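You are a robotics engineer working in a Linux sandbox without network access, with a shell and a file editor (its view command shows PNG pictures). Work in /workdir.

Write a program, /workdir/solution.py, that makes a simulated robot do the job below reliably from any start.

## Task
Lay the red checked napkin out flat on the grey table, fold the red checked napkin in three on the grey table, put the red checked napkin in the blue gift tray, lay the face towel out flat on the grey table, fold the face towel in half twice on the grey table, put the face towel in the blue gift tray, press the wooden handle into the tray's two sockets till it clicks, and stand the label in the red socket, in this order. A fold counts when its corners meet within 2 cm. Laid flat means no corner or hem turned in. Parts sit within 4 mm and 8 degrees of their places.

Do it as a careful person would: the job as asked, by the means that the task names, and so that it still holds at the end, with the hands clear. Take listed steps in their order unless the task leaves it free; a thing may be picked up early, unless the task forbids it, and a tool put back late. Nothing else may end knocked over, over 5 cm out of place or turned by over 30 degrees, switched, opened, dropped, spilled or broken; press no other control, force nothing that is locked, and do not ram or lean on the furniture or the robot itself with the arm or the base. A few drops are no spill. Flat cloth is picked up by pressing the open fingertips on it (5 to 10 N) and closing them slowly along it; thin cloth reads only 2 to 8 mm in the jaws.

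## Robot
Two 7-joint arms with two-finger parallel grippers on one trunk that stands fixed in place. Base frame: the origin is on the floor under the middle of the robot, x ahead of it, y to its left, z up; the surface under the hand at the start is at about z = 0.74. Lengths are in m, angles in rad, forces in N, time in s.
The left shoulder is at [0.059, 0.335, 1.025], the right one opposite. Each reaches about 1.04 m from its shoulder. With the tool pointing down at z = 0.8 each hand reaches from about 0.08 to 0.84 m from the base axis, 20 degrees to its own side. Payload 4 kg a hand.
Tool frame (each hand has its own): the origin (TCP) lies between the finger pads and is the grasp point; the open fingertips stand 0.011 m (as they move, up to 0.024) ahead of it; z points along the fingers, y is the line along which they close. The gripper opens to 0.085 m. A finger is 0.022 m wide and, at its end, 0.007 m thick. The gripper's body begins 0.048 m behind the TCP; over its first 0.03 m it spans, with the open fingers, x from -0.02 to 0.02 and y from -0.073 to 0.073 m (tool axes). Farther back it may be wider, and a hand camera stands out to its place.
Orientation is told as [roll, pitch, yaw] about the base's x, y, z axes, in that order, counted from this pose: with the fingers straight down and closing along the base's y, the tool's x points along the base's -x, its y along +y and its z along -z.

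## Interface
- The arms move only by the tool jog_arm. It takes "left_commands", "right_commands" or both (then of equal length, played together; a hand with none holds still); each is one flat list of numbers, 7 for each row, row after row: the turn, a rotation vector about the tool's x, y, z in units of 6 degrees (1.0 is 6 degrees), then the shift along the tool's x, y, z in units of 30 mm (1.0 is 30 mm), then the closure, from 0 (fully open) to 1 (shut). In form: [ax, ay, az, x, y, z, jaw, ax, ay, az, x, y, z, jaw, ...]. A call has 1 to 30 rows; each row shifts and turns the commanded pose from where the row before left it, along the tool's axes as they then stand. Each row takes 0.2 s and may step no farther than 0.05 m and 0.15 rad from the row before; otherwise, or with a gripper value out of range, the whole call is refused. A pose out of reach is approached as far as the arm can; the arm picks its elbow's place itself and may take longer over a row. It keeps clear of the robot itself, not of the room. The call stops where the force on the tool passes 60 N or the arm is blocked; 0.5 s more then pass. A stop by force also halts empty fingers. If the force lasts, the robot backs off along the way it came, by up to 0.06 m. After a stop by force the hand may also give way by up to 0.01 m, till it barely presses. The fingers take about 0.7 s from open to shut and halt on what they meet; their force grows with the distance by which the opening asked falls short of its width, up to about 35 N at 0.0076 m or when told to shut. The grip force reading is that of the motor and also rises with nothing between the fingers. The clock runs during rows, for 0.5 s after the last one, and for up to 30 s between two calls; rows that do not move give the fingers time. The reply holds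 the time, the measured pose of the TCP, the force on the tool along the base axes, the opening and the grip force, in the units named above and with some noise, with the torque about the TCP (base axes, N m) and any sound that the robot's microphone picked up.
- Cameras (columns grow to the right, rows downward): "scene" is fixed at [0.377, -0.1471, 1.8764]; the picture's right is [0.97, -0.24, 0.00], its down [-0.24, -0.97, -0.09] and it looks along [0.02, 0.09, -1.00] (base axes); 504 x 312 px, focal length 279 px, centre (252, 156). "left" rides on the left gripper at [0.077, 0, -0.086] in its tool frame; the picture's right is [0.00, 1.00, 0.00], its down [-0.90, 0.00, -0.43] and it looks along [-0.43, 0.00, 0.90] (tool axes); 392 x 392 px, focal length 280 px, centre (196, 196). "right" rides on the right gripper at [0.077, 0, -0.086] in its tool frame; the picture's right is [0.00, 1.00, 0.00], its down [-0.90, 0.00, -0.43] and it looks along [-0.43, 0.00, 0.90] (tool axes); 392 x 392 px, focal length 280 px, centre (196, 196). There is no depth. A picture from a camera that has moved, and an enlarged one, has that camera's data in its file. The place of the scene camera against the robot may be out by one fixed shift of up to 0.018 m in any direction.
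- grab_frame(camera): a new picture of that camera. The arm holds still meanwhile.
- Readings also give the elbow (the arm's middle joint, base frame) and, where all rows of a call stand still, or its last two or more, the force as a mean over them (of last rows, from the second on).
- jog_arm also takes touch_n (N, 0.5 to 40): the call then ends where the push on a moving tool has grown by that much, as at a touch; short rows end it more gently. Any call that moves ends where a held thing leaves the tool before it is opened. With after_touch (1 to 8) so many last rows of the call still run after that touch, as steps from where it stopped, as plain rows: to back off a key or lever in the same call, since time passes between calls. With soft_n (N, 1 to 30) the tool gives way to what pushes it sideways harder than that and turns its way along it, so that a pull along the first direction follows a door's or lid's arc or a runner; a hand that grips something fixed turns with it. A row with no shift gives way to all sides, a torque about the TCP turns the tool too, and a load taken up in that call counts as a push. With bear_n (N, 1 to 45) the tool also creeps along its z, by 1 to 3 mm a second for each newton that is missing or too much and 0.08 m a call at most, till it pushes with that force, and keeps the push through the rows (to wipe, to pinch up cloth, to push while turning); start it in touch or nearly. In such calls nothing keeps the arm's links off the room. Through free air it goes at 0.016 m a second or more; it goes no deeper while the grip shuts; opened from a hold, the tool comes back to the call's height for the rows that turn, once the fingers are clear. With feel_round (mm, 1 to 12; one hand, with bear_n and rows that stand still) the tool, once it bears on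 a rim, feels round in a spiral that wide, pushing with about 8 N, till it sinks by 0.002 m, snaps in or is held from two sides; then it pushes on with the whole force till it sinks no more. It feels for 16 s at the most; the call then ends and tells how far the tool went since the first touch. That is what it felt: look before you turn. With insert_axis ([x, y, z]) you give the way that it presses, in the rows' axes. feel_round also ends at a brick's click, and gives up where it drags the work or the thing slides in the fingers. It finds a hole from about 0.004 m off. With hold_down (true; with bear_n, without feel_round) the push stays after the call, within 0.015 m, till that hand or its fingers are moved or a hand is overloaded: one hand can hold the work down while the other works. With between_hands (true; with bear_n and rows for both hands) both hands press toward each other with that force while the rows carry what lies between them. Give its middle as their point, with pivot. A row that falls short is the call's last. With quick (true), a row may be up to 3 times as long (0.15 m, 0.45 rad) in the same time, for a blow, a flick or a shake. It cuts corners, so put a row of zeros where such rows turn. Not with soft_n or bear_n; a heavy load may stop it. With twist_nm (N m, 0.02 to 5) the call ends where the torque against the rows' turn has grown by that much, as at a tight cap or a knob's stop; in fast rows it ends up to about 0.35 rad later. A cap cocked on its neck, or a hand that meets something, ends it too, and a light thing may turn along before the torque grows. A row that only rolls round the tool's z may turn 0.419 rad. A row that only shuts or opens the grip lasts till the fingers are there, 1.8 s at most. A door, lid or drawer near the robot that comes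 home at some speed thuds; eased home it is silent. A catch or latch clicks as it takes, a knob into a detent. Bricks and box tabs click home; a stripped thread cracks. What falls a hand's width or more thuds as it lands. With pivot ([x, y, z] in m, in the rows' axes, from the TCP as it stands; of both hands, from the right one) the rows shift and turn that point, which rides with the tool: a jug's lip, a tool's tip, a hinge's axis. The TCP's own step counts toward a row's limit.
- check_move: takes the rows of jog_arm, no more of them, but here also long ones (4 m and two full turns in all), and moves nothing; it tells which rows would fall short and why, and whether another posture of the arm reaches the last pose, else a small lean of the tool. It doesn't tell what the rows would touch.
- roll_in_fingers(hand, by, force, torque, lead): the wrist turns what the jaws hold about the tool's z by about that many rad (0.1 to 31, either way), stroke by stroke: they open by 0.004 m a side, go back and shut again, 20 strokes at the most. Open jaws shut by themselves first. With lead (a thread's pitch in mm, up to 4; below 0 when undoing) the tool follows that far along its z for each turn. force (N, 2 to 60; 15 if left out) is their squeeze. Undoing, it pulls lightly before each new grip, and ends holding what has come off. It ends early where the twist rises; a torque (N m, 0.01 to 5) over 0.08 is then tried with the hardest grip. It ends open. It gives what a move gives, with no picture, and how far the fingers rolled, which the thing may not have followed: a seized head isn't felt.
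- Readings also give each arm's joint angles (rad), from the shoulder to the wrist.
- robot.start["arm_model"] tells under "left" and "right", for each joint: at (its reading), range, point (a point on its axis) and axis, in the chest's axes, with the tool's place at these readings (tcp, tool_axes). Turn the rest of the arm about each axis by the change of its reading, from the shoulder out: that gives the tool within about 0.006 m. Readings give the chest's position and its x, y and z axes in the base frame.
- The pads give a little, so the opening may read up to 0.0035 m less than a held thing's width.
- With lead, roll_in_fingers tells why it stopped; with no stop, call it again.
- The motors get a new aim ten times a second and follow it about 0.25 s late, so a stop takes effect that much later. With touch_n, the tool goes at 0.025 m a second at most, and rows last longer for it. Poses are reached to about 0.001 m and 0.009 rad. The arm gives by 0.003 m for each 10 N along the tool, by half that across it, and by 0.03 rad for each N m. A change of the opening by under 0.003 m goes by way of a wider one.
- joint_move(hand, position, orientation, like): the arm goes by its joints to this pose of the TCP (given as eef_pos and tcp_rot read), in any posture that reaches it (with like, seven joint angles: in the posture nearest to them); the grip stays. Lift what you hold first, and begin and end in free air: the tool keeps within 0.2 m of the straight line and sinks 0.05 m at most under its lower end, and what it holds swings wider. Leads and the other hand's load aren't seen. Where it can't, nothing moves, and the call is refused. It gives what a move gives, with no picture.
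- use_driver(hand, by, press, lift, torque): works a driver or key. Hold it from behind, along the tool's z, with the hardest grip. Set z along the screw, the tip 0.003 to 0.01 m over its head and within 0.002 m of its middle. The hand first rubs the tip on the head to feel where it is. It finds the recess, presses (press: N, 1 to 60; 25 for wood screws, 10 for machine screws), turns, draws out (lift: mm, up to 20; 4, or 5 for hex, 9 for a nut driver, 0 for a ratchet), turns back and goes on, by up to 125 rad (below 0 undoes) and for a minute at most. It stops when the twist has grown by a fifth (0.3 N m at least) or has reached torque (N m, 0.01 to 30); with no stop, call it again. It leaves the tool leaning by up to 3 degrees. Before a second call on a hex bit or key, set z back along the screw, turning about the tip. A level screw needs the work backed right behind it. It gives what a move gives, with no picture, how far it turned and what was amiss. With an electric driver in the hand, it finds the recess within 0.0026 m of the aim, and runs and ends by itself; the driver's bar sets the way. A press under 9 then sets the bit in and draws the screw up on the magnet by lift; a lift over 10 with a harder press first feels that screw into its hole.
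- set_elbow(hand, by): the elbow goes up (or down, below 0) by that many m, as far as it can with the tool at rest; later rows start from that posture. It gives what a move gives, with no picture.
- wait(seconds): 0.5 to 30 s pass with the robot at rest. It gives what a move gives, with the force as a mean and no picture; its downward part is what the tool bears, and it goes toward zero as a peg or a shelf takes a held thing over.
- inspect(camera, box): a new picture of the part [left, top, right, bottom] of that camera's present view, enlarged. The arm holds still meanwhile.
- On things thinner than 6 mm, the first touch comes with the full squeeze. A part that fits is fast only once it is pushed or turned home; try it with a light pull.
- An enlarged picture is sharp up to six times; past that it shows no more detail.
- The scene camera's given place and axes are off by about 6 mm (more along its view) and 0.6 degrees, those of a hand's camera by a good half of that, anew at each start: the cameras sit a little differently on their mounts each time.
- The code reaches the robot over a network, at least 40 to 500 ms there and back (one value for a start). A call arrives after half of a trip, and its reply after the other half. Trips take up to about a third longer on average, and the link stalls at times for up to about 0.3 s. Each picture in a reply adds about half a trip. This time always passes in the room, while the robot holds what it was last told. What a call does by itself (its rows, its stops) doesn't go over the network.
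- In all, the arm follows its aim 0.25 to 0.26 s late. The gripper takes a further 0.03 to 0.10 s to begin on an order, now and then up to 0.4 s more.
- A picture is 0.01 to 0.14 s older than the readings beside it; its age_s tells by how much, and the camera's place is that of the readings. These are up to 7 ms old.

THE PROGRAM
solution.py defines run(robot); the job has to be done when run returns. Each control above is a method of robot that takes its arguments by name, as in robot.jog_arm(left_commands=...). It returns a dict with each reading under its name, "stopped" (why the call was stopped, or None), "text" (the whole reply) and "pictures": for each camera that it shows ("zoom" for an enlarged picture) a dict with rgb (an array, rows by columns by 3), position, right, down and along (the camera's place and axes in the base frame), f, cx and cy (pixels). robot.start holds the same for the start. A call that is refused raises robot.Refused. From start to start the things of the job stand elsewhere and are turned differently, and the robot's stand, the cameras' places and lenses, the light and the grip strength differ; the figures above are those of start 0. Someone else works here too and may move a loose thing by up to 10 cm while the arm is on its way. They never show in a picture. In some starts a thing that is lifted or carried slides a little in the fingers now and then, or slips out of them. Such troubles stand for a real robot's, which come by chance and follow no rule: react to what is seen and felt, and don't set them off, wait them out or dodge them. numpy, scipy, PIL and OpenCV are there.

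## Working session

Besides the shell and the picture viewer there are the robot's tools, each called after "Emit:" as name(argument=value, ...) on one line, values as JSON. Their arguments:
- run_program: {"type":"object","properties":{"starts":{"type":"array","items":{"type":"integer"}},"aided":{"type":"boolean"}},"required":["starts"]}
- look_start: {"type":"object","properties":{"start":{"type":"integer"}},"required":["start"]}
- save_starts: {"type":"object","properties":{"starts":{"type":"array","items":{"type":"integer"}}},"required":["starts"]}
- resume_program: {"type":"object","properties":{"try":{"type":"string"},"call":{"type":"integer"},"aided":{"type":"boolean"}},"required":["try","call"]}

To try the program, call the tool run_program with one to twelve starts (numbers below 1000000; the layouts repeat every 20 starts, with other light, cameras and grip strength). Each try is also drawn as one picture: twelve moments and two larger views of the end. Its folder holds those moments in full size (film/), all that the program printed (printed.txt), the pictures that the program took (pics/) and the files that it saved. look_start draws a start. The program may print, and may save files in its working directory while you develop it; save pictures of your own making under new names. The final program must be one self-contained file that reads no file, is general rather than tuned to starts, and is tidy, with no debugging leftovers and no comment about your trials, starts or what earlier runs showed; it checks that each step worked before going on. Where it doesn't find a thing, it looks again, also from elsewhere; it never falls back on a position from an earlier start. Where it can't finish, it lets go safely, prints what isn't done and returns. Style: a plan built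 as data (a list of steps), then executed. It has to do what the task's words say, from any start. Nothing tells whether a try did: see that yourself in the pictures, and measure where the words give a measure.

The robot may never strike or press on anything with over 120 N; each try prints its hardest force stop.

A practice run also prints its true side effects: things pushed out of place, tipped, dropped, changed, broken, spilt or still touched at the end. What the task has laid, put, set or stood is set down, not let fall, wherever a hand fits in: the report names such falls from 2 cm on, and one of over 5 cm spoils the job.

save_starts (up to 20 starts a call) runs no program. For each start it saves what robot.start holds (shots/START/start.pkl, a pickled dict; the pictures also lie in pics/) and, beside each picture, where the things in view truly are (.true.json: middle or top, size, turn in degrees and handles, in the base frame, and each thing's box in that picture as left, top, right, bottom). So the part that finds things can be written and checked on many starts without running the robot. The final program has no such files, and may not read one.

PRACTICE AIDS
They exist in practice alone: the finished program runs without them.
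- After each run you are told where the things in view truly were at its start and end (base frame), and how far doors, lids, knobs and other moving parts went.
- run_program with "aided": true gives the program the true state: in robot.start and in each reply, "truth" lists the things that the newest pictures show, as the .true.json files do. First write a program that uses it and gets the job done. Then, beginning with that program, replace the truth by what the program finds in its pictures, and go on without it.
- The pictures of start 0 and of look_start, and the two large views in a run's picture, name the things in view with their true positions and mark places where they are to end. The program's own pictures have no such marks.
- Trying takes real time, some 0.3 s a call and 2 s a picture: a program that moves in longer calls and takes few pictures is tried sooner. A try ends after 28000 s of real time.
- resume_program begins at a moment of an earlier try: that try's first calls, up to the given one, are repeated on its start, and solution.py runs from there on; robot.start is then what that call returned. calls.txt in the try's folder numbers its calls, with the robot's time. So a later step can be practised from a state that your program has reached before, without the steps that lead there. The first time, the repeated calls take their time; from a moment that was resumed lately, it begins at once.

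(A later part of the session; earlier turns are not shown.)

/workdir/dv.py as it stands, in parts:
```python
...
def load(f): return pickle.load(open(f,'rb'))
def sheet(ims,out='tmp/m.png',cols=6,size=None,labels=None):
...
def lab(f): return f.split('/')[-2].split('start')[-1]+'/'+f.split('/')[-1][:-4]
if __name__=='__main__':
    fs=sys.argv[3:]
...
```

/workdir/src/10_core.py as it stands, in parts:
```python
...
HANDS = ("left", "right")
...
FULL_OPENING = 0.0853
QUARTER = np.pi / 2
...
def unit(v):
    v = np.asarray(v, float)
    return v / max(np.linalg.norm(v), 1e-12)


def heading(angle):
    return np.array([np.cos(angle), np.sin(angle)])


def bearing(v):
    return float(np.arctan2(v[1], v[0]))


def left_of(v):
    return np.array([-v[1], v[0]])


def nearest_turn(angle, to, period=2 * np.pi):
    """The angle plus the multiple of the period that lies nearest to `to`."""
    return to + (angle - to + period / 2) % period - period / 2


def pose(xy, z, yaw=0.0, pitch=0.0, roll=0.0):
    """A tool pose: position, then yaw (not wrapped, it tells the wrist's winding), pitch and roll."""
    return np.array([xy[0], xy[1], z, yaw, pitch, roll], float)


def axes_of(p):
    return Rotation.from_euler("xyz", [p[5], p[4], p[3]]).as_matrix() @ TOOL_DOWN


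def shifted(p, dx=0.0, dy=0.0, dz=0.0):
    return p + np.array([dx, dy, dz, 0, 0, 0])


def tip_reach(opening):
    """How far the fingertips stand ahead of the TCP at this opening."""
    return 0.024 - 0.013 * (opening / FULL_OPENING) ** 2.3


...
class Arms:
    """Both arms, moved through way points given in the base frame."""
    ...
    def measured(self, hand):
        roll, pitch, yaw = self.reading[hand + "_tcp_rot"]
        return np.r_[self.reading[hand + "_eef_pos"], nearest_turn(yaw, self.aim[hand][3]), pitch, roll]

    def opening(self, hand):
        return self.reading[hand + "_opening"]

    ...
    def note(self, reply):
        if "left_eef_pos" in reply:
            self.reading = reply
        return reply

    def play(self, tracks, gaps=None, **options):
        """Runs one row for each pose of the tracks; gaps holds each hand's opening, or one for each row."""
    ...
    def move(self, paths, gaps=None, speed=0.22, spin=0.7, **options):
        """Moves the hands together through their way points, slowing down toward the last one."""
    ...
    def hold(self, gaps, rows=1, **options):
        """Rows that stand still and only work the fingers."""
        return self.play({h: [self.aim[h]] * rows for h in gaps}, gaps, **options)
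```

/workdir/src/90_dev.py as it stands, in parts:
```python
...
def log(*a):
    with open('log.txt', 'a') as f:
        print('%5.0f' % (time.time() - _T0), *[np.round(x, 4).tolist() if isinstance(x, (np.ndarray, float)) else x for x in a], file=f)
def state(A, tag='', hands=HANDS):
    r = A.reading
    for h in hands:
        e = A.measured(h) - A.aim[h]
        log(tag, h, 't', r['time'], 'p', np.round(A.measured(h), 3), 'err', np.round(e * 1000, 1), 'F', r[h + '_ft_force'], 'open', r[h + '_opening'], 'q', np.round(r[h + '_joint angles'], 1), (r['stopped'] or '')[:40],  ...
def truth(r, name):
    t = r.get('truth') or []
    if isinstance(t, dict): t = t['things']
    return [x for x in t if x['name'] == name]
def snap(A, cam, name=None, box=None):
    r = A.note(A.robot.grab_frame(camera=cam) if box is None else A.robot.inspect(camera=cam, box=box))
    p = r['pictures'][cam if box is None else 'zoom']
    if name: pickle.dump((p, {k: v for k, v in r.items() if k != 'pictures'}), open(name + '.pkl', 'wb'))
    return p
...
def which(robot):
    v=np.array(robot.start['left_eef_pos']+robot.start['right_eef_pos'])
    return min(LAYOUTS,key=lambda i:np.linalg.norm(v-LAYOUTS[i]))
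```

View /workdir/tmp/m.png

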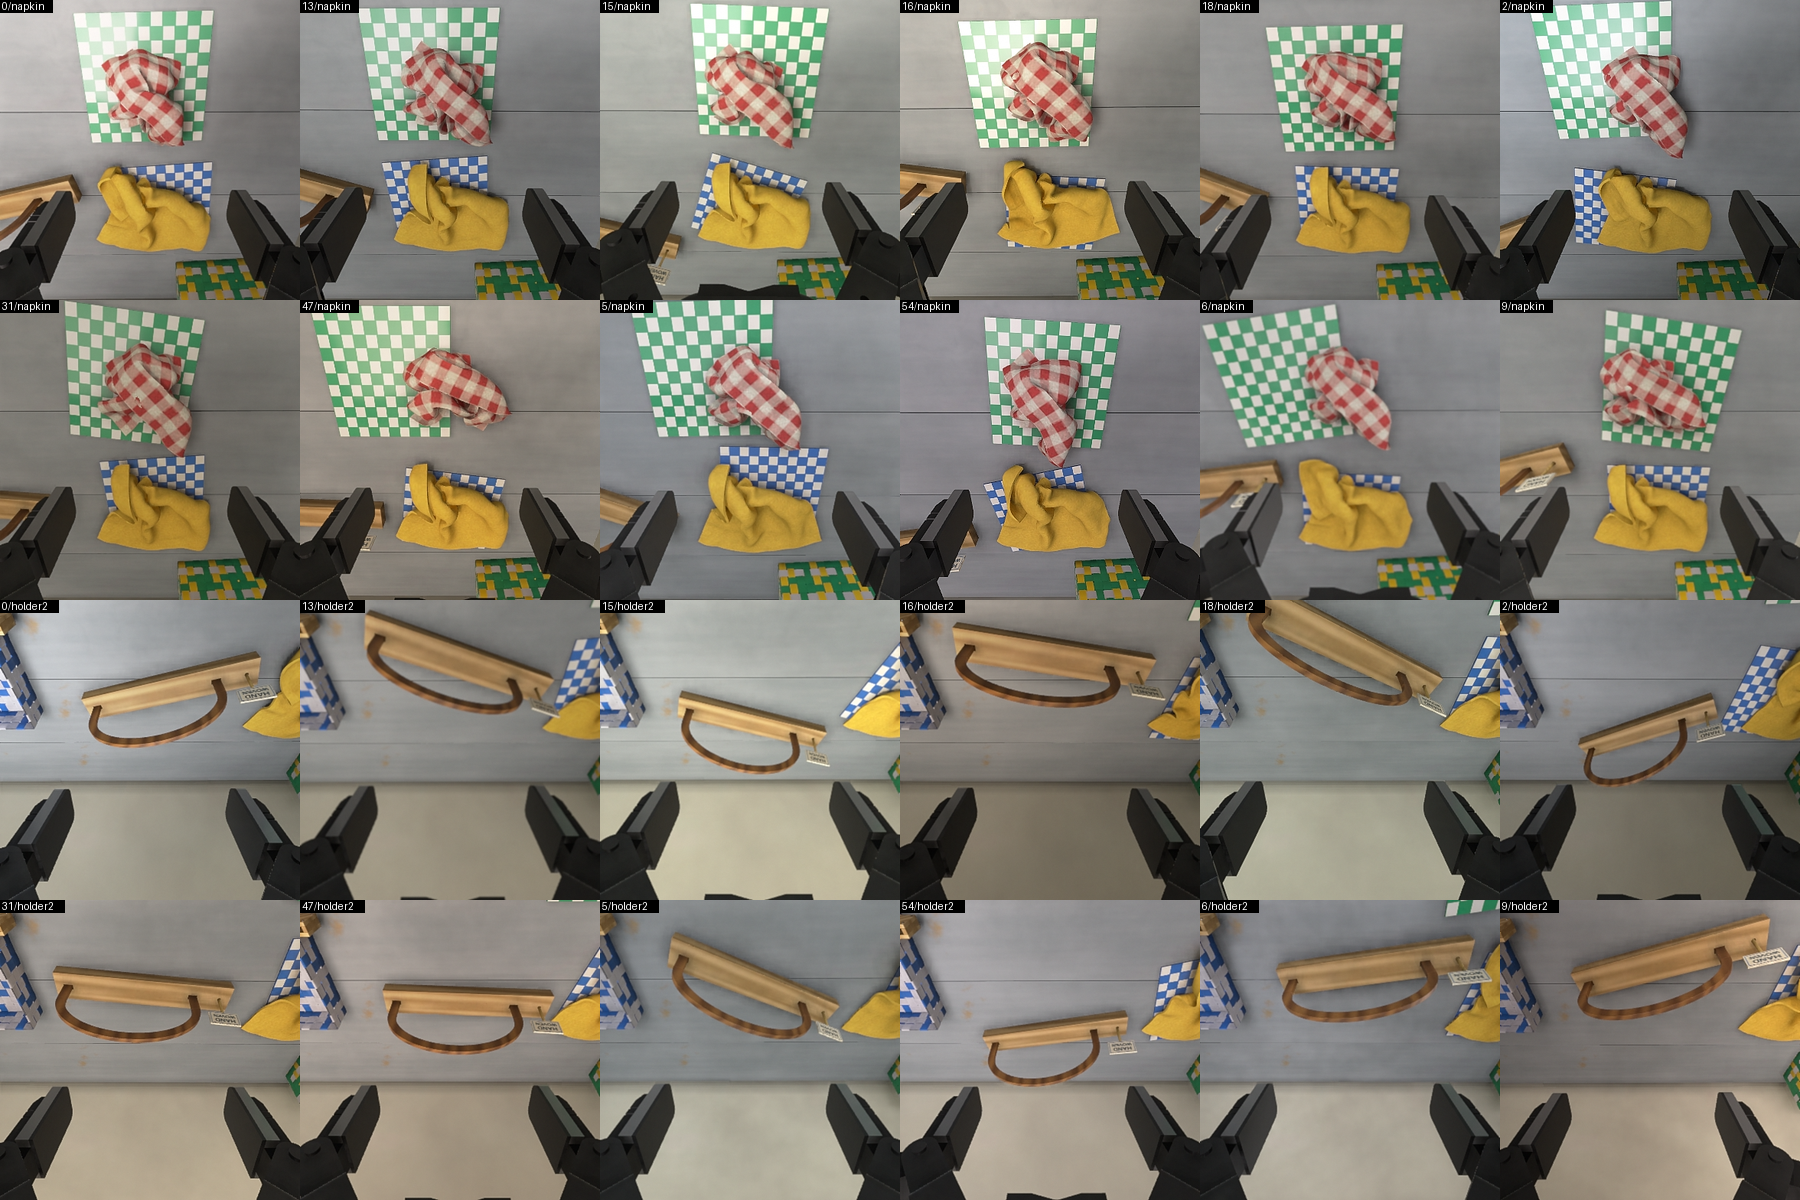

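```bash
cd /workdir; cat > src/20_view.py <<'EOF'


# -------------------------------------------------------------------- vision

TABLE_Z = 0.74
TABLE_X, TABLE_Y = (0.28, 0.93), (-0.74, 0.54)
CELL = 0.001                                  # m for each cell of a map


class View:
    """A picture with its camera, and each pixel's colour told against the table's grey."""

    def __init__(self, picture):
        self.rgb = np.asarray(picture["rgb"], np.float32)
        self.eye = np.array(picture["position"], float)
        self.axes = Rotation.from_matrix(np.column_stack([picture[k] for k in ("right", "down", "along")])).as_matrix()
        self.f = picture["f"]
        self.centre = np.array([picture["cx"], picture["cy"]]) - 0.5

    def project(self, points):
        local = (np.asarray(points, float) - self.eye) @ self.axes
        return self.centre + self.f * local[..., :2] / np.maximum(local[..., 2:], 1e-6)

    def ray(self, pixels):
        flat = (np.asarray(pixels, float) - self.centre) / self.f
        return np.concatenate([flat, np.ones(flat.shape[:-1] + (1,))], -1) @ self.axes.T

    def on_level(self, pixels, z):
        ray = self.ray(pixels)
        return (self.eye + ray * (z - self.eye[2]) / ray[..., 2:])[..., :2]


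class Map:
    """A view laid out on a level plane: rows run along the base's x, columns along its y."""

    def __init__(self, view, z, xs=TABLE_X, ys=TABLE_Y):
        self.view, self.z = view, z
        self.origin = np.array([xs[0], ys[0]])
        x, y = np.meshgrid(np.arange(xs[0], xs[1], CELL), np.arange(ys[0], ys[1], CELL), indexing="ij")
        pixels = view.project(np.stack([x, y, np.full_like(x, z)], -1)).astype(np.float32)
        height, width = view.rgb.shape[:2]
        self.seen = (pixels >= 0).all(-1) & (pixels[..., 0] <= width - 1) & (pixels[..., 1] <= height - 1)
        self.rgb = cv2.remap(view.rgb, pixels[..., 0], pixels[..., 1], cv2.INTER_LINEAR, borderMode=cv2.BORDER_REPLICATE)
        logs = np.log(cv2.GaussianBlur(self.rgb, (0, 0), 0.8) + 4)
        tones = np.stack([logs[..., 0] - logs[..., 1], logs[..., 1] - logs[..., 2], logs[..., 1]], -1)
        on_table = self.seen & (x > TABLE_X[0]) & (x < TABLE_X[1]) & (y > TABLE_Y[0]) & (y < TABLE_Y[1])
        grey = commonest(tones[on_table & (logs[..., 1] > 4.2) & (np.abs(tones[..., :2]).max(-1) < 0.25)])
        self.red, self.yellow, self.light = np.moveaxis(tones - grey, -1, 0)

    def place(self, cells):
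        return self.origin + CELL * np.asarray(cells, float)

    def cell(self, xy):
        return (np.asarray(xy, float) - self.origin) / CELL


def commonest(tones):
    """The most frequent colour among these, with its median brightness."""
    tones = tones[::7]
    if len(tones) < 20:
        return np.array([0.0, 0.0, 5.0])
    middle = np.median(tones, axis=0)
    for reach in (0.08, 0.05, 0.03, 0.03):
        near = np.linalg.norm(tones[:, :2] - middle[:2], axis=1) < reach
        if near.any():
            middle = np.median(tones[near], axis=0)
    return middle
EOF
cat > build.sh <<'EOF'
#!/bin/bash
# usage: build.sh body.py  -> solution.py and sol.py
cat src/[1-8]*.py src/90_dev.py > sol.py
[ -n "$1" ] && cat sol.py $1 > solution.py
python3 -m py_compile sol.py solution.py
EOF
chmod +x build.sh; ./build.sh; cat > t2.py <<'EOF'
from sol import *; from dv import *
ims=[]
for f in ['runs/008_start0/mats.pkl','runs/008_start47/mats.pkl','runs/008_start6/mats.pkl','runs/005_start3/c.pkl','runs/005_start1/c.pkl']:
    p=load(f)[0]; y=p['position'][1]
    m=Map(View(p),0.745,(0.26,0.66),(y-0.2,y+0.2))
    ims+=[m.rgb,np.clip(128+m.red*500,0,255),np.clip(128+m.yellow*700,0,255),np.clip(128+m.light*200,0,255)]
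sheet([ims[i+4*j] for i in range(4) for j in range(5)],cols=5,size=330)
EOF
python3 t2.py
```

```text
(no output)
```

View /workdir/tmp/m.png

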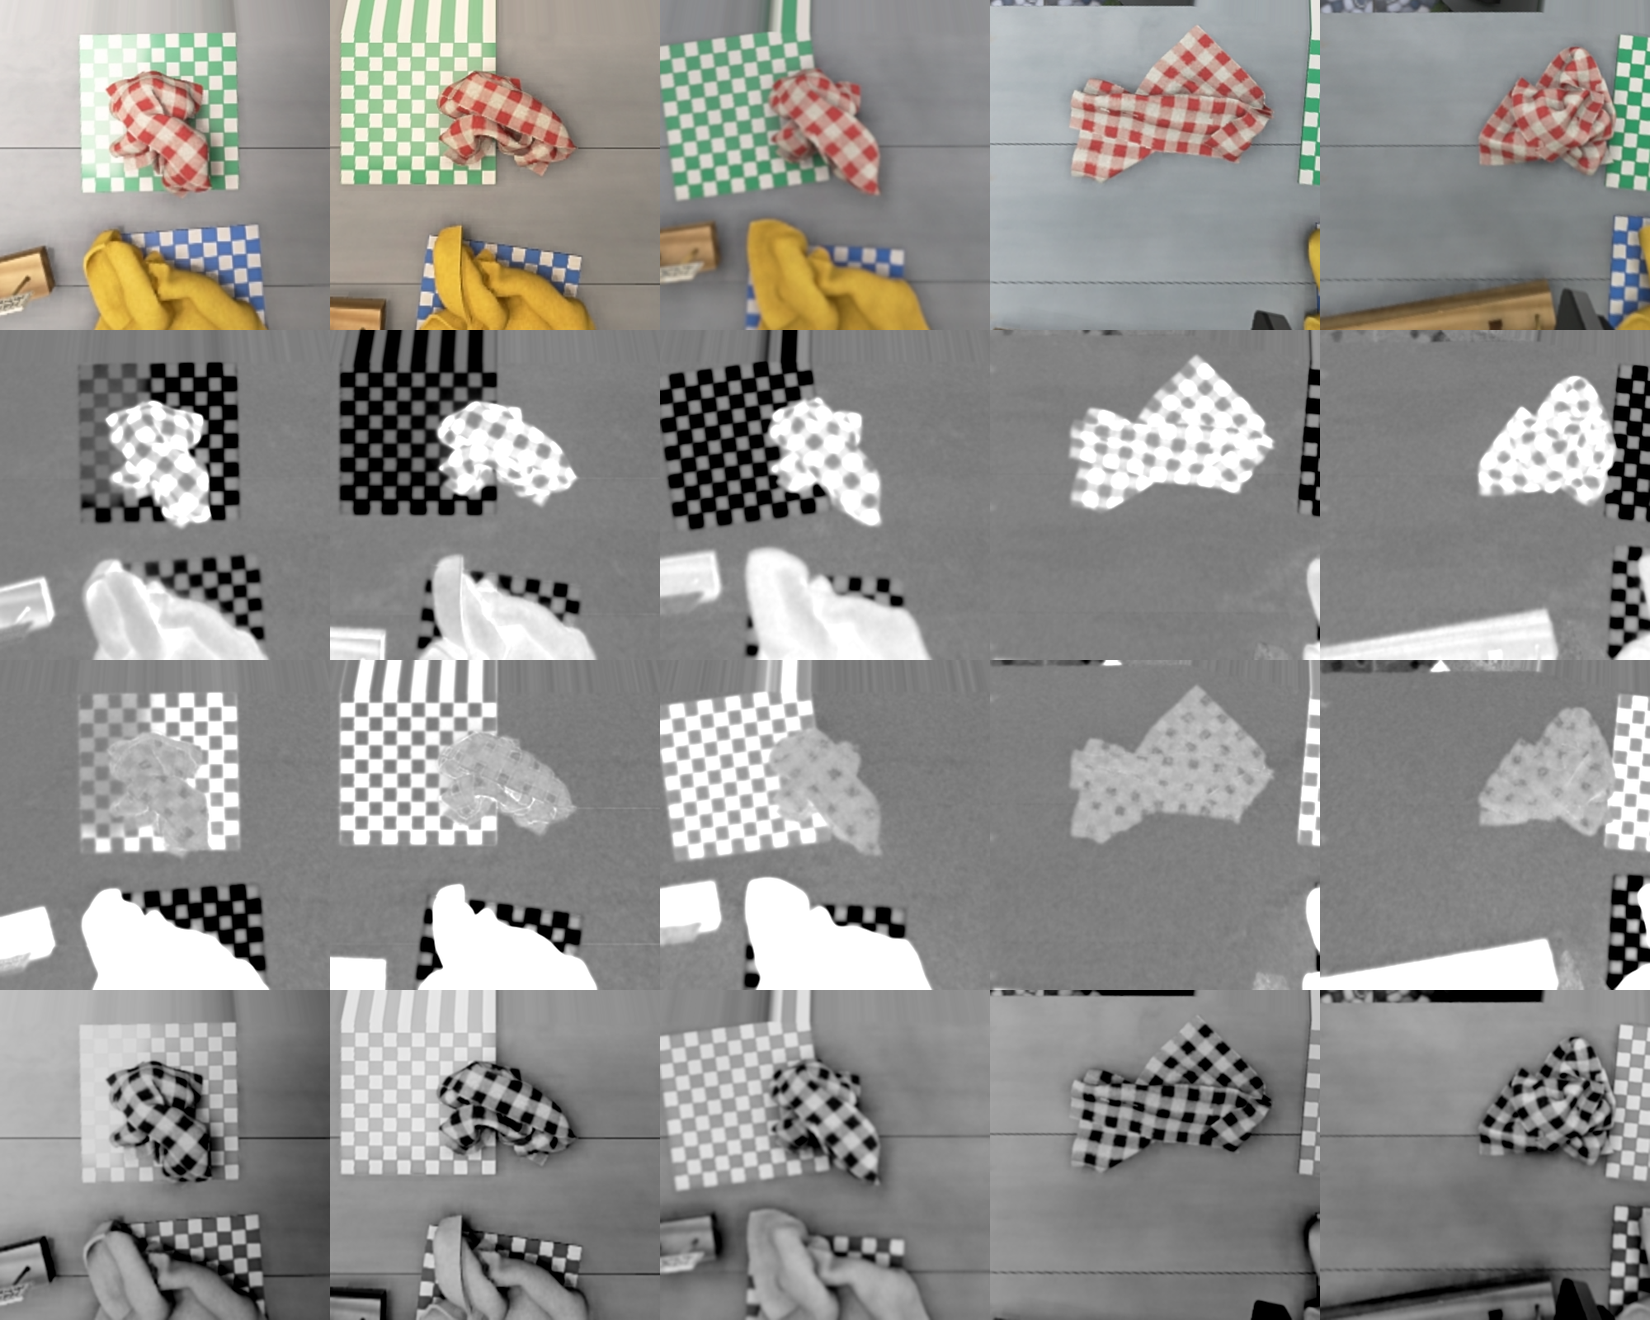

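```bash
cd /workdir; cat > src/30_outline.py <<'EOF'


# ------------------------------------------------------------ cloth outlines

def disc(radius):
    cells = int(round(radius / CELL))
    return cv2.getStructuringElement(cv2.MORPH_ELLIPSE, (2 * cells + 1, 2 * cells + 1))


def grown(mask, radius):
    return cv2.distanceTransform((~mask).astype(np.uint8), cv2.DIST_L2, 5) * CELL <= radius


def closed(mask, radius):
    return ~grown(~grown(mask, radius), radius)


def opened(mask, radius):
    return grown(~grown(~mask, radius), radius)


def largest(mask, weight=None):
    """The connected patch that holds the most of `weight`."""
    count, labels = cv2.connectedComponents(mask.astype(np.uint8))
    sums = np.bincount(labels[mask if weight is None else mask & weight], minlength=max(count, 2))
    return labels == 1 + np.argmax(sums[1:])


def mat_colours(m):
    green = (m.red < -0.07) & (m.yellow > 0.04)
    blue = (m.red < -0.12) & (m.yellow < -0.15)
    return opened(green & m.seen, 0.002), opened(blue & m.seen, 0.002)


def napkin_mask(m):
    red = opened(m.seen & (m.red > 0.2) & (m.yellow < 0.24) & (m.yellow > -0.1) & (m.light > -1.6), 0.0015)
    body = largest(closed(red, 0.009))
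    green, blue = mat_colours(m)
    cream = (m.yellow > 0.03) & (m.yellow < 0.24) & (m.red + m.yellow > 0.075) & (m.red > 0.02)
    cream &= grown(body, 0.016) & ~grown(green | blue, 0.012) & m.seen
    return ndimage.binary_fill_holes(largest(opened(closed(body | cream, 0.002), 0.0015), body))


def towel_mask(m):
    core = m.seen & (m.yellow > 0.95) & (m.red > 0.05) & (m.light > -1.6)
    body = largest(opened(core, 0.009))
    rim = grown(body, 0.012) & (m.yellow > 0.55) & (m.red > 0.05) & m.seen
    return ndimage.binary_fill_holes(largest(opened(body | rim, 0.0015), body))


class Corner:
    """A point of an outline, with the straight stretches that leave it."""

    def __init__(self, ring, index):
        self.ways, self.runs = [], []
        middles = []
        for step in (1, -1):
            side = np.roll(ring, -index, axis=0)[::step] if step > 0 else np.roll(ring[::-1], index + 1, axis=0)
            run = straight_run(side[:len(ring) // 2])
            near = side[4:max(min(run, 40), 14)]
            way = np.linalg.svd(near - near.mean(0))[2][0]
            self.ways.append(way * np.sign(way @ (near[-1] - side[0])))
            self.runs.append(side[:run + 1].copy())
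            middles.append(near.mean(0))
        self.angle = float(np.arccos(np.clip(self.ways[0] @ self.ways[1], -1, 1)))
        self.inward = unit(left_of(self.ways[0]) - left_of(self.ways[1]) + self.ways[0] + self.ways[1])
        self.at = ring[index]
        along = np.linalg.lstsq(np.column_stack([self.ways[0], -self.ways[1]]), middles[1] - middles[0], rcond=None)[0]
        crossing = middles[0] + along[0] * self.ways[0]
        self.blunt = float(np.linalg.norm(crossing - self.at))
        if self.blunt < 0.006:
            self.at = crossing
        self.lengths = [float(np.linalg.norm(run[-1] - self.at)) for run in self.runs]
        self.squareness = float(np.exp(-((self.angle - QUARTER) / 0.33) ** 2 - (self.blunt / 0.009) ** 2)
                                * min(1.0, min(self.lengths) / 0.04))


def straight_run(points):
    """How many of these points follow the first one in a nearly straight line."""
    best = 10
    for end in range(12, len(points), 2):
        chord = points[end] - points[0]
        off = np.abs((points[:end] - points[0]) @ left_of(unit(chord))).max()
        if off < 0.003 + 0.028 * np.linalg.norm(chord):
            best = end
        elif off > 0.016:
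            break
    reach = (points[:best + 1] - points[0]) @ unit(points[max(best - 12, 6)] - points[0])
    bends = np.diff(reach[::3]) < 0.0018
    late = np.flatnonzero(bends[-5:])
    return best if not len(late) or best < 20 else 3 * (len(bends) - 5 + late[0])


class Outline:
    """The rim of a cloth seen from above: a ring of points one millimetre apart, running anticlockwise."""

    def __init__(self, m, mask):
        self.map, self.mask = m, mask
        self.area = mask.sum() * CELL ** 2
        contour = max(cv2.findContours(mask.astype(np.uint8), cv2.RETR_EXTERNAL, cv2.CHAIN_APPROX_NONE)[0], key=len)
        ring = ndimage.gaussian_filter1d(m.place(contour[:, 0, ::-1]), 1.2, axis=0, mode="wrap")
        if np.sum(ring[:, 0] * np.roll(ring[:, 1], -1) - ring[:, 1] * np.roll(ring[:, 0], -1)) < 0:
            ring = ring[::-1]
        loop = np.vstack([ring, ring[:1]])
        arc = np.r_[0, np.cumsum(np.linalg.norm(np.diff(loop, axis=0), axis=1))]
        self.ring = np.column_stack([np.interp(np.arange(0, arc[-1], 0.001), arc, c) for c in loop.T])
        self.middle = m.place(np.argwhere(mask).mean(0))
        self.whole = not (grown(mask, 0.004) & ~m.seen).any() and not (mask[[0, -1]].any() or mask[:, [0, -1]].any())
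        turn = (self.turning(9) + self.turning(20)) / 2
        peaks = np.flatnonzero((turn == ndimage.maximum_filter1d(turn, 31, mode="wrap")) & (turn > 0.6))
        self.corners = [Corner(self.ring, i) for i in peaks]

    def turning(self, span):
        back, on = self.ring - np.roll(self.ring, span, axis=0), np.roll(self.ring, -span, axis=0) - self.ring
        return np.arctan2(back[:, 0] * on[:, 1] - back[:, 1] * on[:, 0], (back * on).sum(1))

    def rectangle(self):
        """The smallest rectangle round the outline: its corners, anticlockwise."""
        box = cv2.boxPoints(cv2.minAreaRect((self.ring * 1000).astype(np.float32))).astype(float) / 1000
        return box if left_of(box[1] - box[0]) @ (box[2] - box[1]) > 0 else box[::-1]
EOF
cat > t3.py <<'EOF'
from sol import *; from dv import *
def draw(o,extra=()):
    m=o.map; im=np.clip(m.rgb,0,255).astype(np.uint8).copy()
    c=lambda p:tuple(int(round(v)) for v in m.cell(p)[::-1])
    for p in o.ring[::4]: im[c(p)[1],c(p)[0]]=(0,0,0)
    for k in o.corners:
        col=(0,255,0) if k.squareness>0.5 else (255,0,255)
        if k.squareness>0.3:
            for r in k.runs: cv2.line(im,c(k.at),c(r[-1]),(0,0,255),1)
        cv2.circle(im,c(k.at),4,col,1); cv2.putText(im,'%d'%(k.squareness*100),c(k.at-k.inward*0.014+[0.004,-0.008]),0,0.4,col,1)
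    for p in extra: cv2.drawMarker(im,c(p),(0,255,255),cv2.MARKER_CROSS,12,2)
    return im
if __name__=='__main__':
    ims=[]
    for f,fn in [('runs/008_start0/napkin.pkl',napkin_mask),('runs/008_start47/napkin.pkl',napkin_mask),('runs/005_start3/c.pkl',napkin_mask),('runs/005_start1/c.pkl',napkin_mask),('runs/005_start0/c.pkl',towel_mask),('runs/008_start5/towel.pkl',towel_mask),('runs/008_start6/towel.pkl',towel_mask),('runs/008_start2/towel.pkl',towel_mask)]:
        p=load(f)[0]; x,y=p['position'][:2]
        t=time.time(); m=Map(View(p),0.745,(x-0.1,x+0.35),(y-0.22,y+0.23)); o=Outline(m,fn(m)); print(time.time()-t,o.area,o.whole)
        ims.append(draw(o))
    sheet(ims,cols=4)
EOF
./build.sh; python3 t3.py
```

```text
0.3479766845703125 0.012759 True
0.26590967178344727 0.012999 True
0.18532252311706543 0.027150999999999998 True
0.17031097412109375 0.016753999999999998 TrueTraceback (most recent call last):
  File "/workdir/t3.py", line 17, in <module>
    t=time.time(); m=Map(View(p),0.745,(x-0.1,x+0.35),(y-0.22,y+0.23)); o=Outline(m,fn(m)); print(time.time()-t,o.area,o.whole)
                                                                          ~~~~~~~^^^^^^^^^
  File "/workdir/sol.py", line 297, in __init__
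    contour = max(cv2.findContours(mask.astype(np.uint8), cv2.RETR_EXTERNAL, cv2.CHAIN_APPROX_NONE)[0], key=len)
ValueError: max() iterable argument is empty
```

View /workdir/tmp/m.png

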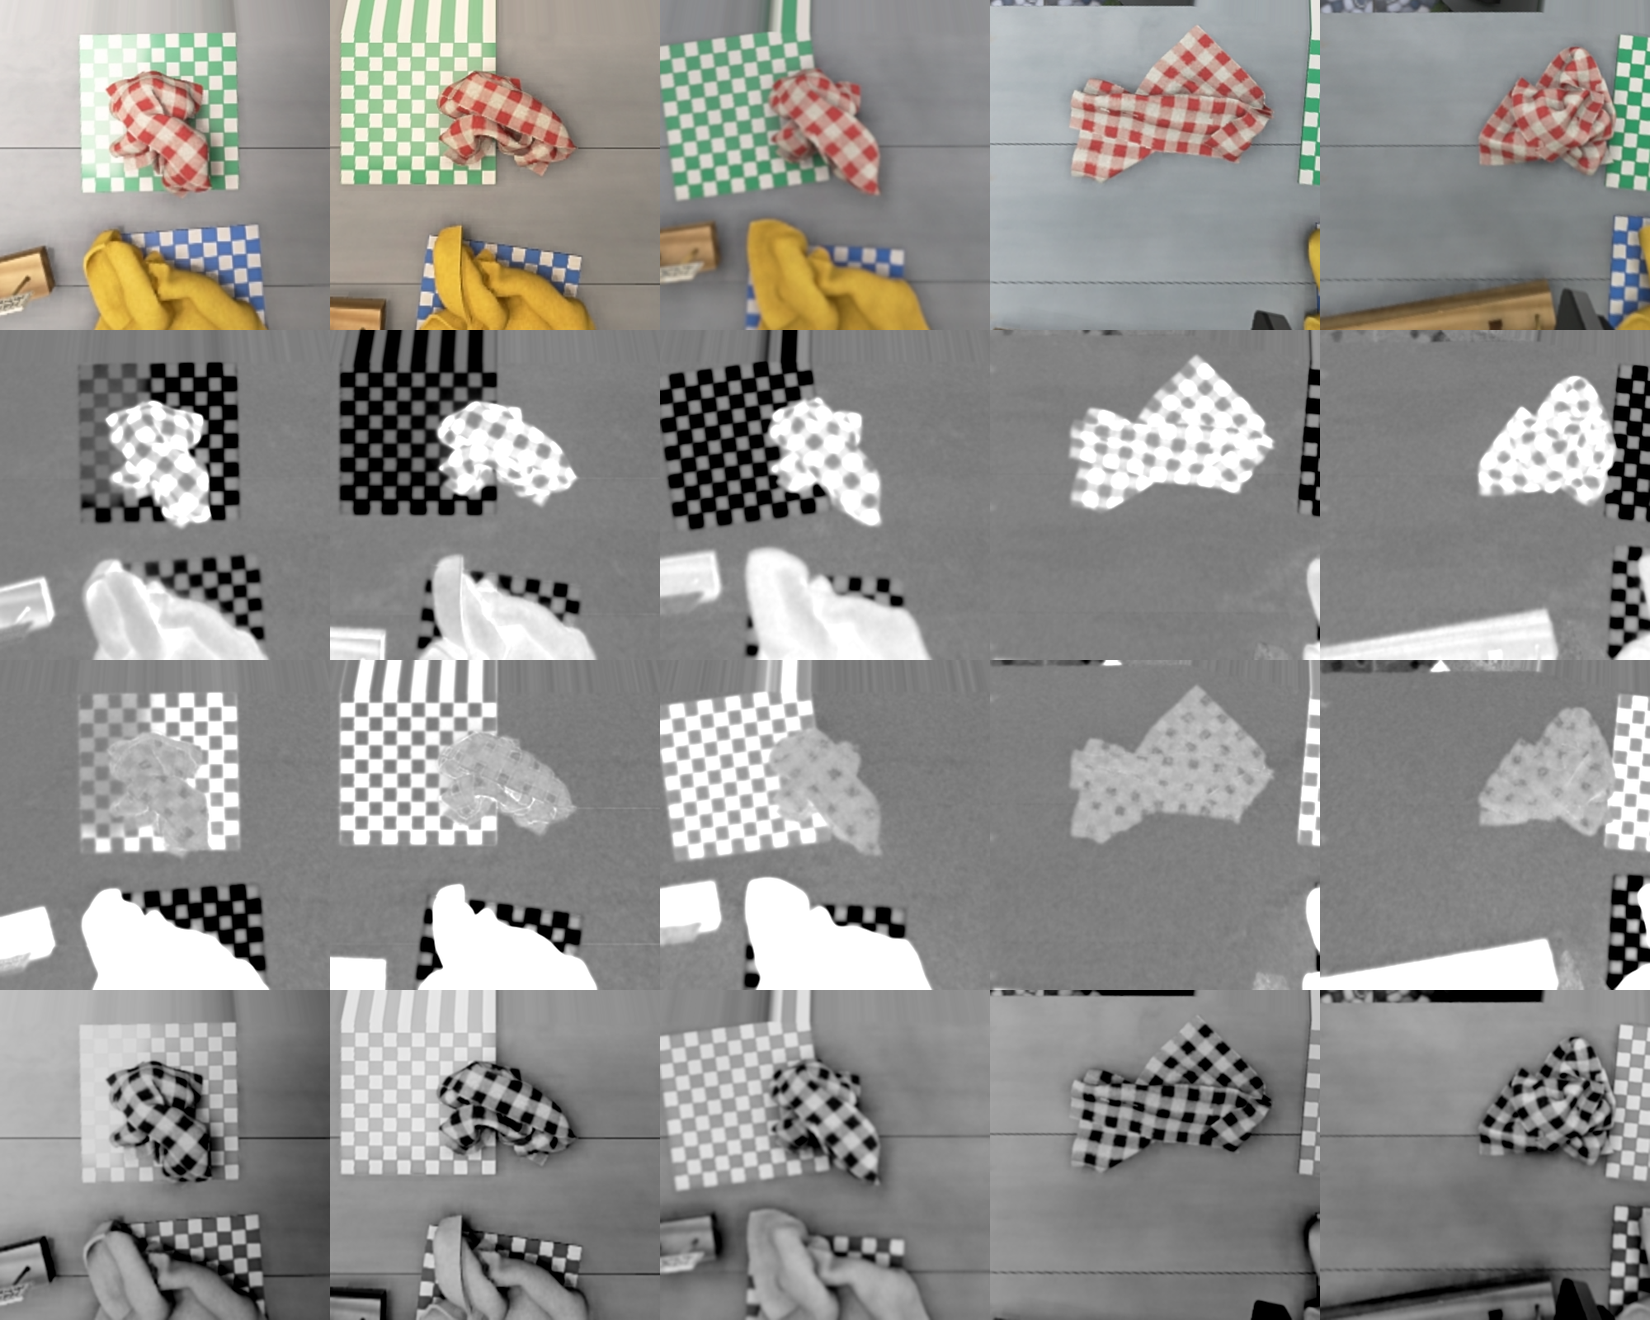

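```bash
cd /workdir; cat > t4.py <<'EOF'
from sol import *; from dv import *
np.set_printoptions(precision=2,suppress=True)
for d in sorted(glob.glob('runs/008*')):
    p,r=load(d+'/towel.pkl'); m=Map(View(p),0.745,(0.45,0.9),(0.0,0.45))
    c=m.cell([0.69,0.22]).astype(int); sl=(slice(c[0]-20,c[0]+20),slice(c[1]-60,c[1]+60))
    s='%s towel r %s y %s l %s'%(d[-2:],np.percentile(m.red[sl],[5,95]),np.percentile(m.yellow[sl],[5,95]),np.percentile(m.light[sl],[5,95]))
    p,r=load(d+'/holder2.pkl'); m=Map(View(p),0.764,(0.4,0.9),(-0.3,0.1)); H=truth(r,'trimmings holder')[0]
    c=m.cell(H['centre'][:2]).astype(int); sl=(slice(c[0]-12,c[0]+12),slice(c[1]-20,c[1]+20))
    print(s,' wood r %s y %s l %s'%(np.percentile(m.red[sl],[5,95]),np.percentile(m.yellow[sl],[5,95]),np.percentile(m.light[sl],[5,95])))
p=load('runs/005_start0/c.pkl')[0]; m=Map(View(p),0.745,(0.3,0.6),(-0.25,0.2)); c=m.cell([0.41,-0.05]).astype(int); print(m.red[c[0],c[1]],m.yellow[c[0],c[1]],m.rgb[c[0],c[1]])
EOF
python3 t4.py
```

```text
t0 towel r [0.18 0.28] y [0.9  1.13] l [-0.34  0.27]  wood r [0.17 0.25] y [0.33 0.37] l [-0.07  0.18]
13 towel r [0.2  0.26] y [0.91 1.06] l [-0.18  0.27]  wood r [0.22 0.25] y [0.34 0.39] l [-0.15  0.03]
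15 towel r [0.17 0.26] y [0.91 1.05] l [-0.18  0.28]  wood r [0.19 0.26] y [0.35 0.42] l [-0.1   0.08]
16 towel r [0.21 0.27] y [0.92 1.12] l [-0.33  0.23]  wood r [0.21 0.25] y [0.33 0.39] l [-0.05  0.11]
18 towel r [0.23 0.26] y [0.91 1.06] l [-0.18  0.25]  wood r [0.21 0.26] y [0.36 0.44] l [-0.17  0.02]
t2 towel r [0.23 0.27] y [0.9  1.09] l [-0.28  0.26]  wood r [0.21 0.24] y [0.32 0.38] l [-0.09  0.18]
31 towel r [0.22 0.27] y [0.93 1.1 ] l [-0.16  0.24]  wood r [0.22 0.25] y [0.36 0.43] l [-0.1   0.11]
47 towel r [0.19 0.26] y [0.93 1.08] l [-0.19  0.26]  wood r [0.2  0.25] y [0.36 0.42] l [-0.11  0.1 ]
t5 towel r [0.23 0.27] y [0.91 1.02] l [-0.03  0.22]  wood r [0.22 0.25] y [0.37 0.44] l [-0.13  0.11]
54 towel r [0.21 0.27] y [0.9  1.09] l [-0.25  0.27]  wood r [0.22 0.25] y [0.35 0.43] l [-0.12  0.13]
t6 towel r [0.23 0.26] y [0.93 1.03] l [-0.12  0.2 ]  wood r [0.22 0.25] y [0.36 0.44] l [-0.13  0.07]
t9 towel r [0.23 0.26] y [0.92 1.04] l [-0.08  0.22]  wood r [0.22 0.26] y [0.36 0.45] l [-0.07  0.18]
0.16345096 0.89438725 [219.69 189.38  76.27]
```

```bash
cd /workdir; sed -i 's/(m.yellow > 0.95)/(m.yellow > 0.72)/; s/(m.yellow > 0.55)/(m.yellow > 0.42)/' src/30_outline.py
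python3 - <<'EOF'
s=open('src/20_view.py').read()
s=s.replace('''        self.centre = np.array([picture["cx"], picture["cy"]]) - 0.5
''','''        self.centre = np.array([picture["cx"], picture["cy"]]) - 0.5
        self.free = np.ones(self.rgb.shape[:2], np.uint8)

    def blank_fingers(self, tool, opening):
        """Marks the pixels that the camera's own gripper covers."""
        for side in (1, -1):
            points = [(x, side * y, z) for x, z, ys in ((0.013, tip_reach(opening) + 0.001, (-0.002, 0.010)),
                                                        (-0.013, tip_reach(opening) + 0.001, (-0.002, 0.010)),
                                                        (0.016, -0.035, (-0.006, 0.035)), (0.022, -0.07, (-0.06, 0.05)),
                                                        (-0.022, -0.07, (-0.06, 0.05)))
                      for y in opening / 2 + np.array(ys)]
            pixels = self.project(tool[:3] + np.array(points) @ axes_of(tool).T)
            cv2.fillConvexPoly(self.free, cv2.convexHull(np.clip(pixels, -5000, 5000).astype(np.int32)), 0)
''').replace('''        height, width = view.rgb.shape[:2]
        self.seen = (pixels >= 0).all(-1) & (pixels[..., 0] <= width - 1) & (pixels[..., 1] <= height - 1)
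''','''        self.seen = cv2.remap(view.free, pixels[..., 0], pixels[..., 1], cv2.INTER_NEAREST) > 0
''')
open('src/20_view.py','w').write(s)
EOF
cat > src/50_cloth.py <<'EOF'


# ------------------------------------------------------------ cloth handling

class Cloth:
    def __init__(self, name, side, thickness, mask):
        self.name, self.side, self.thickness, self.mask = name, side, thickness, mask


NAPKIN = Cloth("red checked napkin", 0.25, 0.002, napkin_mask)
TOWEL = Cloth("face towel", 0.29, 0.004, towel_mask)
PINCH_GAP = 0.034
CARRY_Z = 0.96


def fingertips_at(xy, z, yaw, pitch=0.0, roll=0.0, opening=0.0):
    """The tool pose that puts the middle between the fingertips' lowest edges on this point."""
    p = pose(xy, z, yaw, pitch, roll)
    axes = axes_of(p)
    p[:3] -= axes[:, 2] * tip_reach(opening)
    p[2] += 0.006 * abs(axes[2, 0])
    return p


def lean_for(spacing):
    """How far two hands that stand this far apart lean outward, so that their cameras clear each other."""
    return float(np.clip(np.arccos(np.clip((spacing / 2 - 0.01) / 0.13, -1, 1)) - 0.725, 0.0, 0.62))


class Worker:
    def __init__(self, robot):
        self.arms = Arms(robot)
        self.robot = robot
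        self.things = {}

    def picture(self, hand, box=None):
        arms = self.arms
        if box is None:
            picture = arms.note(self.robot.grab_frame(camera=hand))["pictures"][hand]
        else:
            picture = arms.note(self.robot.inspect(camera=hand, box=[int(v) for v in box]))["pictures"]["zoom"]
        view = View(picture)
        view.blank_fingers(arms.measured(hand), arms.opening(hand))
        keep_view(view, arms.reading)
        return view

    def parked(self, hand):
        return pose((0.45, 0.28), 1.08, 0.8, 0.1) if hand == "left" else pose((0.45, -0.42), 1.08, -0.8, 0.1)

    def look_at_cloth(self, cloth, hand, xy, z=1.15):
        other = HANDS[1 - HANDS.index(hand)]
        self.arms.move({hand: pose((xy[0] - 0.02, xy[1]), z), other: self.parked(other)}, {h: FULL_OPENING for h in HANDS})
        view = self.picture(hand)
        m = Map(view, TABLE_Z + cloth.thickness, (0.25, 0.85), (xy[1] - 0.32, xy[1] + 0.32))
        outline = Outline(m, cloth.mask(m))
        pixels = view.project(np.c_[outline.ring, np.full(len(outline.ring), m.z)])
        low, high = pixels.min(0) - 22, pixels.max(0) + 22
        half = min((high - low).max() / 2, 196)
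        middle = np.clip((low + high) / 2, half, 392 - half)
        view = self.picture(hand, [*(middle - half), *(middle + half)])
        low, high = outline.ring.min(0) - 0.045, outline.ring.max(0) + 0.045
        m = Map(view, m.z, (low[0], high[0]), (low[1], high[1]))
        return Outline(m, cloth.mask(m))

    def pinch(self, spots, gap=PINCH_GAP, force=7.0):
        """Presses the open fingertips on the cloth at these poses and closes them along it."""
        arms = self.arms
        gaps = {h: gap for h in spots}
        paths = {h: [shifted(p, dz=max(CARRY_Z - p[2], 0.1)), shifted(p, dz=0.012)] for h, p in spots.items()}
        for hand in HANDS:
            paths.setdefault(hand, [self.parked(hand)] * 2)
        arms.move(paths, gaps)
        state(arms, 'above', list(spots))
        arms.move({h: shifted(p, dz=-0.002) for h, p in spots.items()}, speed=0.02, touch_n=4)
        arms.hold(gaps, 3, bear_n=force)
        state(arms, 'touch', list(spots))
        arms.hold({h: np.linspace(gap, 0, 5)[1:] for h in spots}, 4, bear_n=force)
        state(arms, 'shut', list(spots))

    def pair(self, left, right, z, opening=0.0, roll=0.0):
        """Poses for two hands whose fingers close across the line between these points."""
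        turn = bearing(left - right) - QUARTER
        lean = lean_for(np.linalg.norm(left - right))
        return {"left": fingertips_at(left, z, turn + QUARTER, lean, roll, opening),
                "right": fingertips_at(right, z, turn - QUARTER, lean, -roll, opening)}

    def hang_and_lay(self, cloth, point, inward, shake=False):
        """Lifts the cloth by one point of its rim and draws it out along the table."""
        arms = self.arms
        yaw = nearest_turn(bearing(inward) + QUARTER, QUARTER, np.pi)
        self.pinch({"left": fingertips_at(point + inward * 0.02, TABLE_Z + cloth.thickness, yaw, opening=PINCH_GAP)})
        length = cloth.side * 1.41 - 0.03
        top = TABLE_Z + length + 0.02
        start = fingertips_at((0.46, -0.24), top, QUARTER, 0.5)
        here = arms.aim["left"]
        arms.move({"left": [shifted(here, dz=0.15), np.r_[here[:2] * 0.7 + start[:2] * 0.3, top, yaw, 0.1, 0], start]}, speed=0.18)
        state(arms, 'hang', ['left'])
        if shake:
            arms.play({"left": [shifted(start, dz=d) for d in (0.06, -0.02, 0.06, -0.02, 0.06, 0, 0)]}, quick=True)
        snap(arms, 'scene')
        end = fingertips_at((0.46, -0.20 + length), TABLE_Z + 0.012, QUARTER, 0.3)
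        arms.move({"left": end}, speed=0.14)
        arms.hold({"left": 0.05})
        arms.move({"left": shifted(end, dy=0.02, dz=0.12)})
        return np.array([0.0, -1.0])

    def spread_and_lay(self, cloth, points, inward, way):
        """Lifts the cloth by two points of one edge and draws it out along the table."""
        arms = self.arms
        left, right = sorted((p + n * 0.02 for p, n in zip(points, inward)), key=lambda p: -p[1])
        self.pinch(self.pair(left, right, TABLE_Z + cloth.thickness, PINCH_GAP))
        half = np.linalg.norm(left - right) / 2
        turn, middle = bearing(left - right) - QUARTER, (left + right) / 2
        length = cloth.side - 0.03
        top = TABLE_Z + (np.hypot(length, cloth.side - 2 * half) + 0.03)

        def station(xy, z, turn=0.0):
            across = half * heading(turn + QUARTER)
            return self.pair(xy + across, xy - across, z)

        centre = np.array([0.475, -0.115])
        start = centre - [way * (cloth.side / 2 + 0.02), 0]
        end = centre + [way * (cloth.side / 2 - 0.02), 0]
        lift = [station(middle, TABLE_Z + 0.08, turn)]
        lift += [station(middle + (start - middle) * t * t, TABLE_Z + 0.08 + (top - TABLE_Z - 0.08) * min(1, 1.5 * t), turn * (1 - t))
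                 for t in np.linspace(0, 1, 7)[1:]]
        arms.move({h: [s[h] for s in lift] for h in HANDS}, speed=0.18)
        state(arms, 'hang')
        snap(arms, 'scene')
        down = station(end, TABLE_Z + 0.008)
        arms.move(down, speed=0.12)
        state(arms, 'down')
        arms.hold({h: 0.045 for h in HANDS})
        arms.move({h: shifted(down[h], dz=0.12) for h in HANDS})
        return np.array([-way, 0.0])
EOF
cat >> src/90_dev.py <<'EOF'
_N = [0]
def keep_view(view, reading):
    _N[0] += 1
    import copy
    v = dict(view.__dict__); v['rgb'] = v['rgb'].astype(np.uint8)
    pickle.dump((v, {k: x for k, x in reading.items() if k != 'pictures'}), open('v%03d.pkl' % _N[0], 'wb'))
def load_view(f):
    v, r = pickle.load(open(f, 'rb')); o = View.__new__(View); o.__dict__.update(v); o.rgb = o.rgb.astype(np.float32); return o, r
def draw(o, extra=(), name=None):
    m = o.map; im = np.clip(m.rgb, 0, 255).astype(np.uint8).copy()
    c = lambda p: tuple(int(round(v)) for v in m.cell(p)[::-1])
    for p in o.ring[::4]: cv2.circle(im, c(p), 0, (0, 0, 0))
    for k in o.corners:
        col = (0, 160, 0) if k.squareness > 0.5 else (255, 0, 255)
        if k.squareness > 0.3:
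            for r in k.runs: cv2.line(im, c(k.at), c(r[-1]), (0, 0, 255), 1)
        cv2.circle(im, c(k.at), 4, col, 1); cv2.putText(im, '%d' % (k.squareness * 100), c(k.at - k.inward * 0.014 + [0.004, -0.008]), 0, 0.4, col, 1)
    for p in extra: cv2.drawMarker(im, c(p), (0, 255, 255), cv2.MARKER_CROSS, 12, 2)
    if name: cv2.imwrite('%s_%03d.png' % (name, _N[0]), im[..., ::-1])
    return im
EOF
sed -i '/^def draw/,/^    return im/d' t3.py
cat > body.py <<'EOF'
def push_holder(W):
    A=W.arms
    H=truth(W.robot.start,'trimmings holder')[0]; c=np.array(H['centre'][:2]); a=np.radians(H['yaw'])+QUARTER
    goal=np.array([0.725,-0.11])
    if c[0]-0.16*abs(np.sin(a))>0.69: return
    at=lambda c,a,back,z=0.747: fingertips_at(c-heading(a)*(0.031+back),z,a,-0.5,0,FULL_OPENING)
    A.move({'right':[at(c,a,0.02,0.95),at(c,a,0.02)],'left':[W.parked('left')]*2})
    goal[0]=max(goal[0],c[0]+0.01); goal[1]=c[1]+np.clip(goal[1]-c[1],-0.3*(goal[0]-c[0]),0.3*(goal[0]-c[0]))
    A.move({'right':[at(c,a,0),at(goal,0,0)]},speed=0.06,spin=0.2); state(A,'pushed',['right'])
    A.move({'right':[at(goal,0,0.03),at(goal,0,0.08,0.95)]})
def run(robot):
    W=Worker(robot); A=W.arms; k=which(robot)
    push_holder(W)
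    cloth=TOWEL if k in (0,1,2,4,5) else NAPKIN
    o=W.look_at_cloth(cloth,'left',(0.62,0.22) if cloth is TOWEL else (0.42,0.22),1.05)
    log(truth(A.reading,'trimmings holder'))
    cs=[c for c in o.corners if cloth is NAPKIN or c.at[1]<0.28]
    c=max(cs,key=lambda c:c.squareness+(c.at-o.middle)@-c.inward*5)
    draw(o,[c.at],'o')
    trail=W.hang_and_lay(cloth,c.at,c.inward,k%2)
    for it in range(4):
        o=W.look_at_cloth(cloth,'right',(0.47,-0.1))
        box=o.rectangle(); log('area',o.area,'box',np.linalg.norm(box-np.roll(box,1,0),axis=1)[:2],o.whole,truth(A.reading,cloth.name))
        far=(o.ring@trail).max()
        c=max(o.corners,key=lambda c:c.squareness+4*max(c.lengths)*min(1,2*c.squareness)-12*max(0,far-c.at@trail-0.02))
        i=int(np.argmax([l*(1 if abs(w[1])>0.35 else 0.5) for l,w in zip(c.lengths,c.ways)]))
        if it==3:
            draw(o,[],'o'); break
        if c.lengths[i]>0.115 and c.squareness>0.2:
            run_=c.runs[i]; d=unit(run_[-1]-c.at); n=left_of(d)*(1 if i==0 else -1)
            pts=[run_[17],run_[-18]]
            draw(o,pts,'o'); log('pair',pts[0],pts[1])
            trail=W.spread_and_lay(cloth,pts,[n,n],1 if k%2 else -1)
        else:
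            draw(o,[c.at],'o')
            trail=W.hang_and_lay(cloth,c.at,c.inward,k%2)
EOF
./build.sh body.py; python3 t3.py | tail -4
```

```text
0.0912933349609375 0.040667999999999996 True
0.08409857749938965 0.039355999999999995 True
0.1083838939666748 0.0389 True
0.08805346488952637 0.039212 True
```

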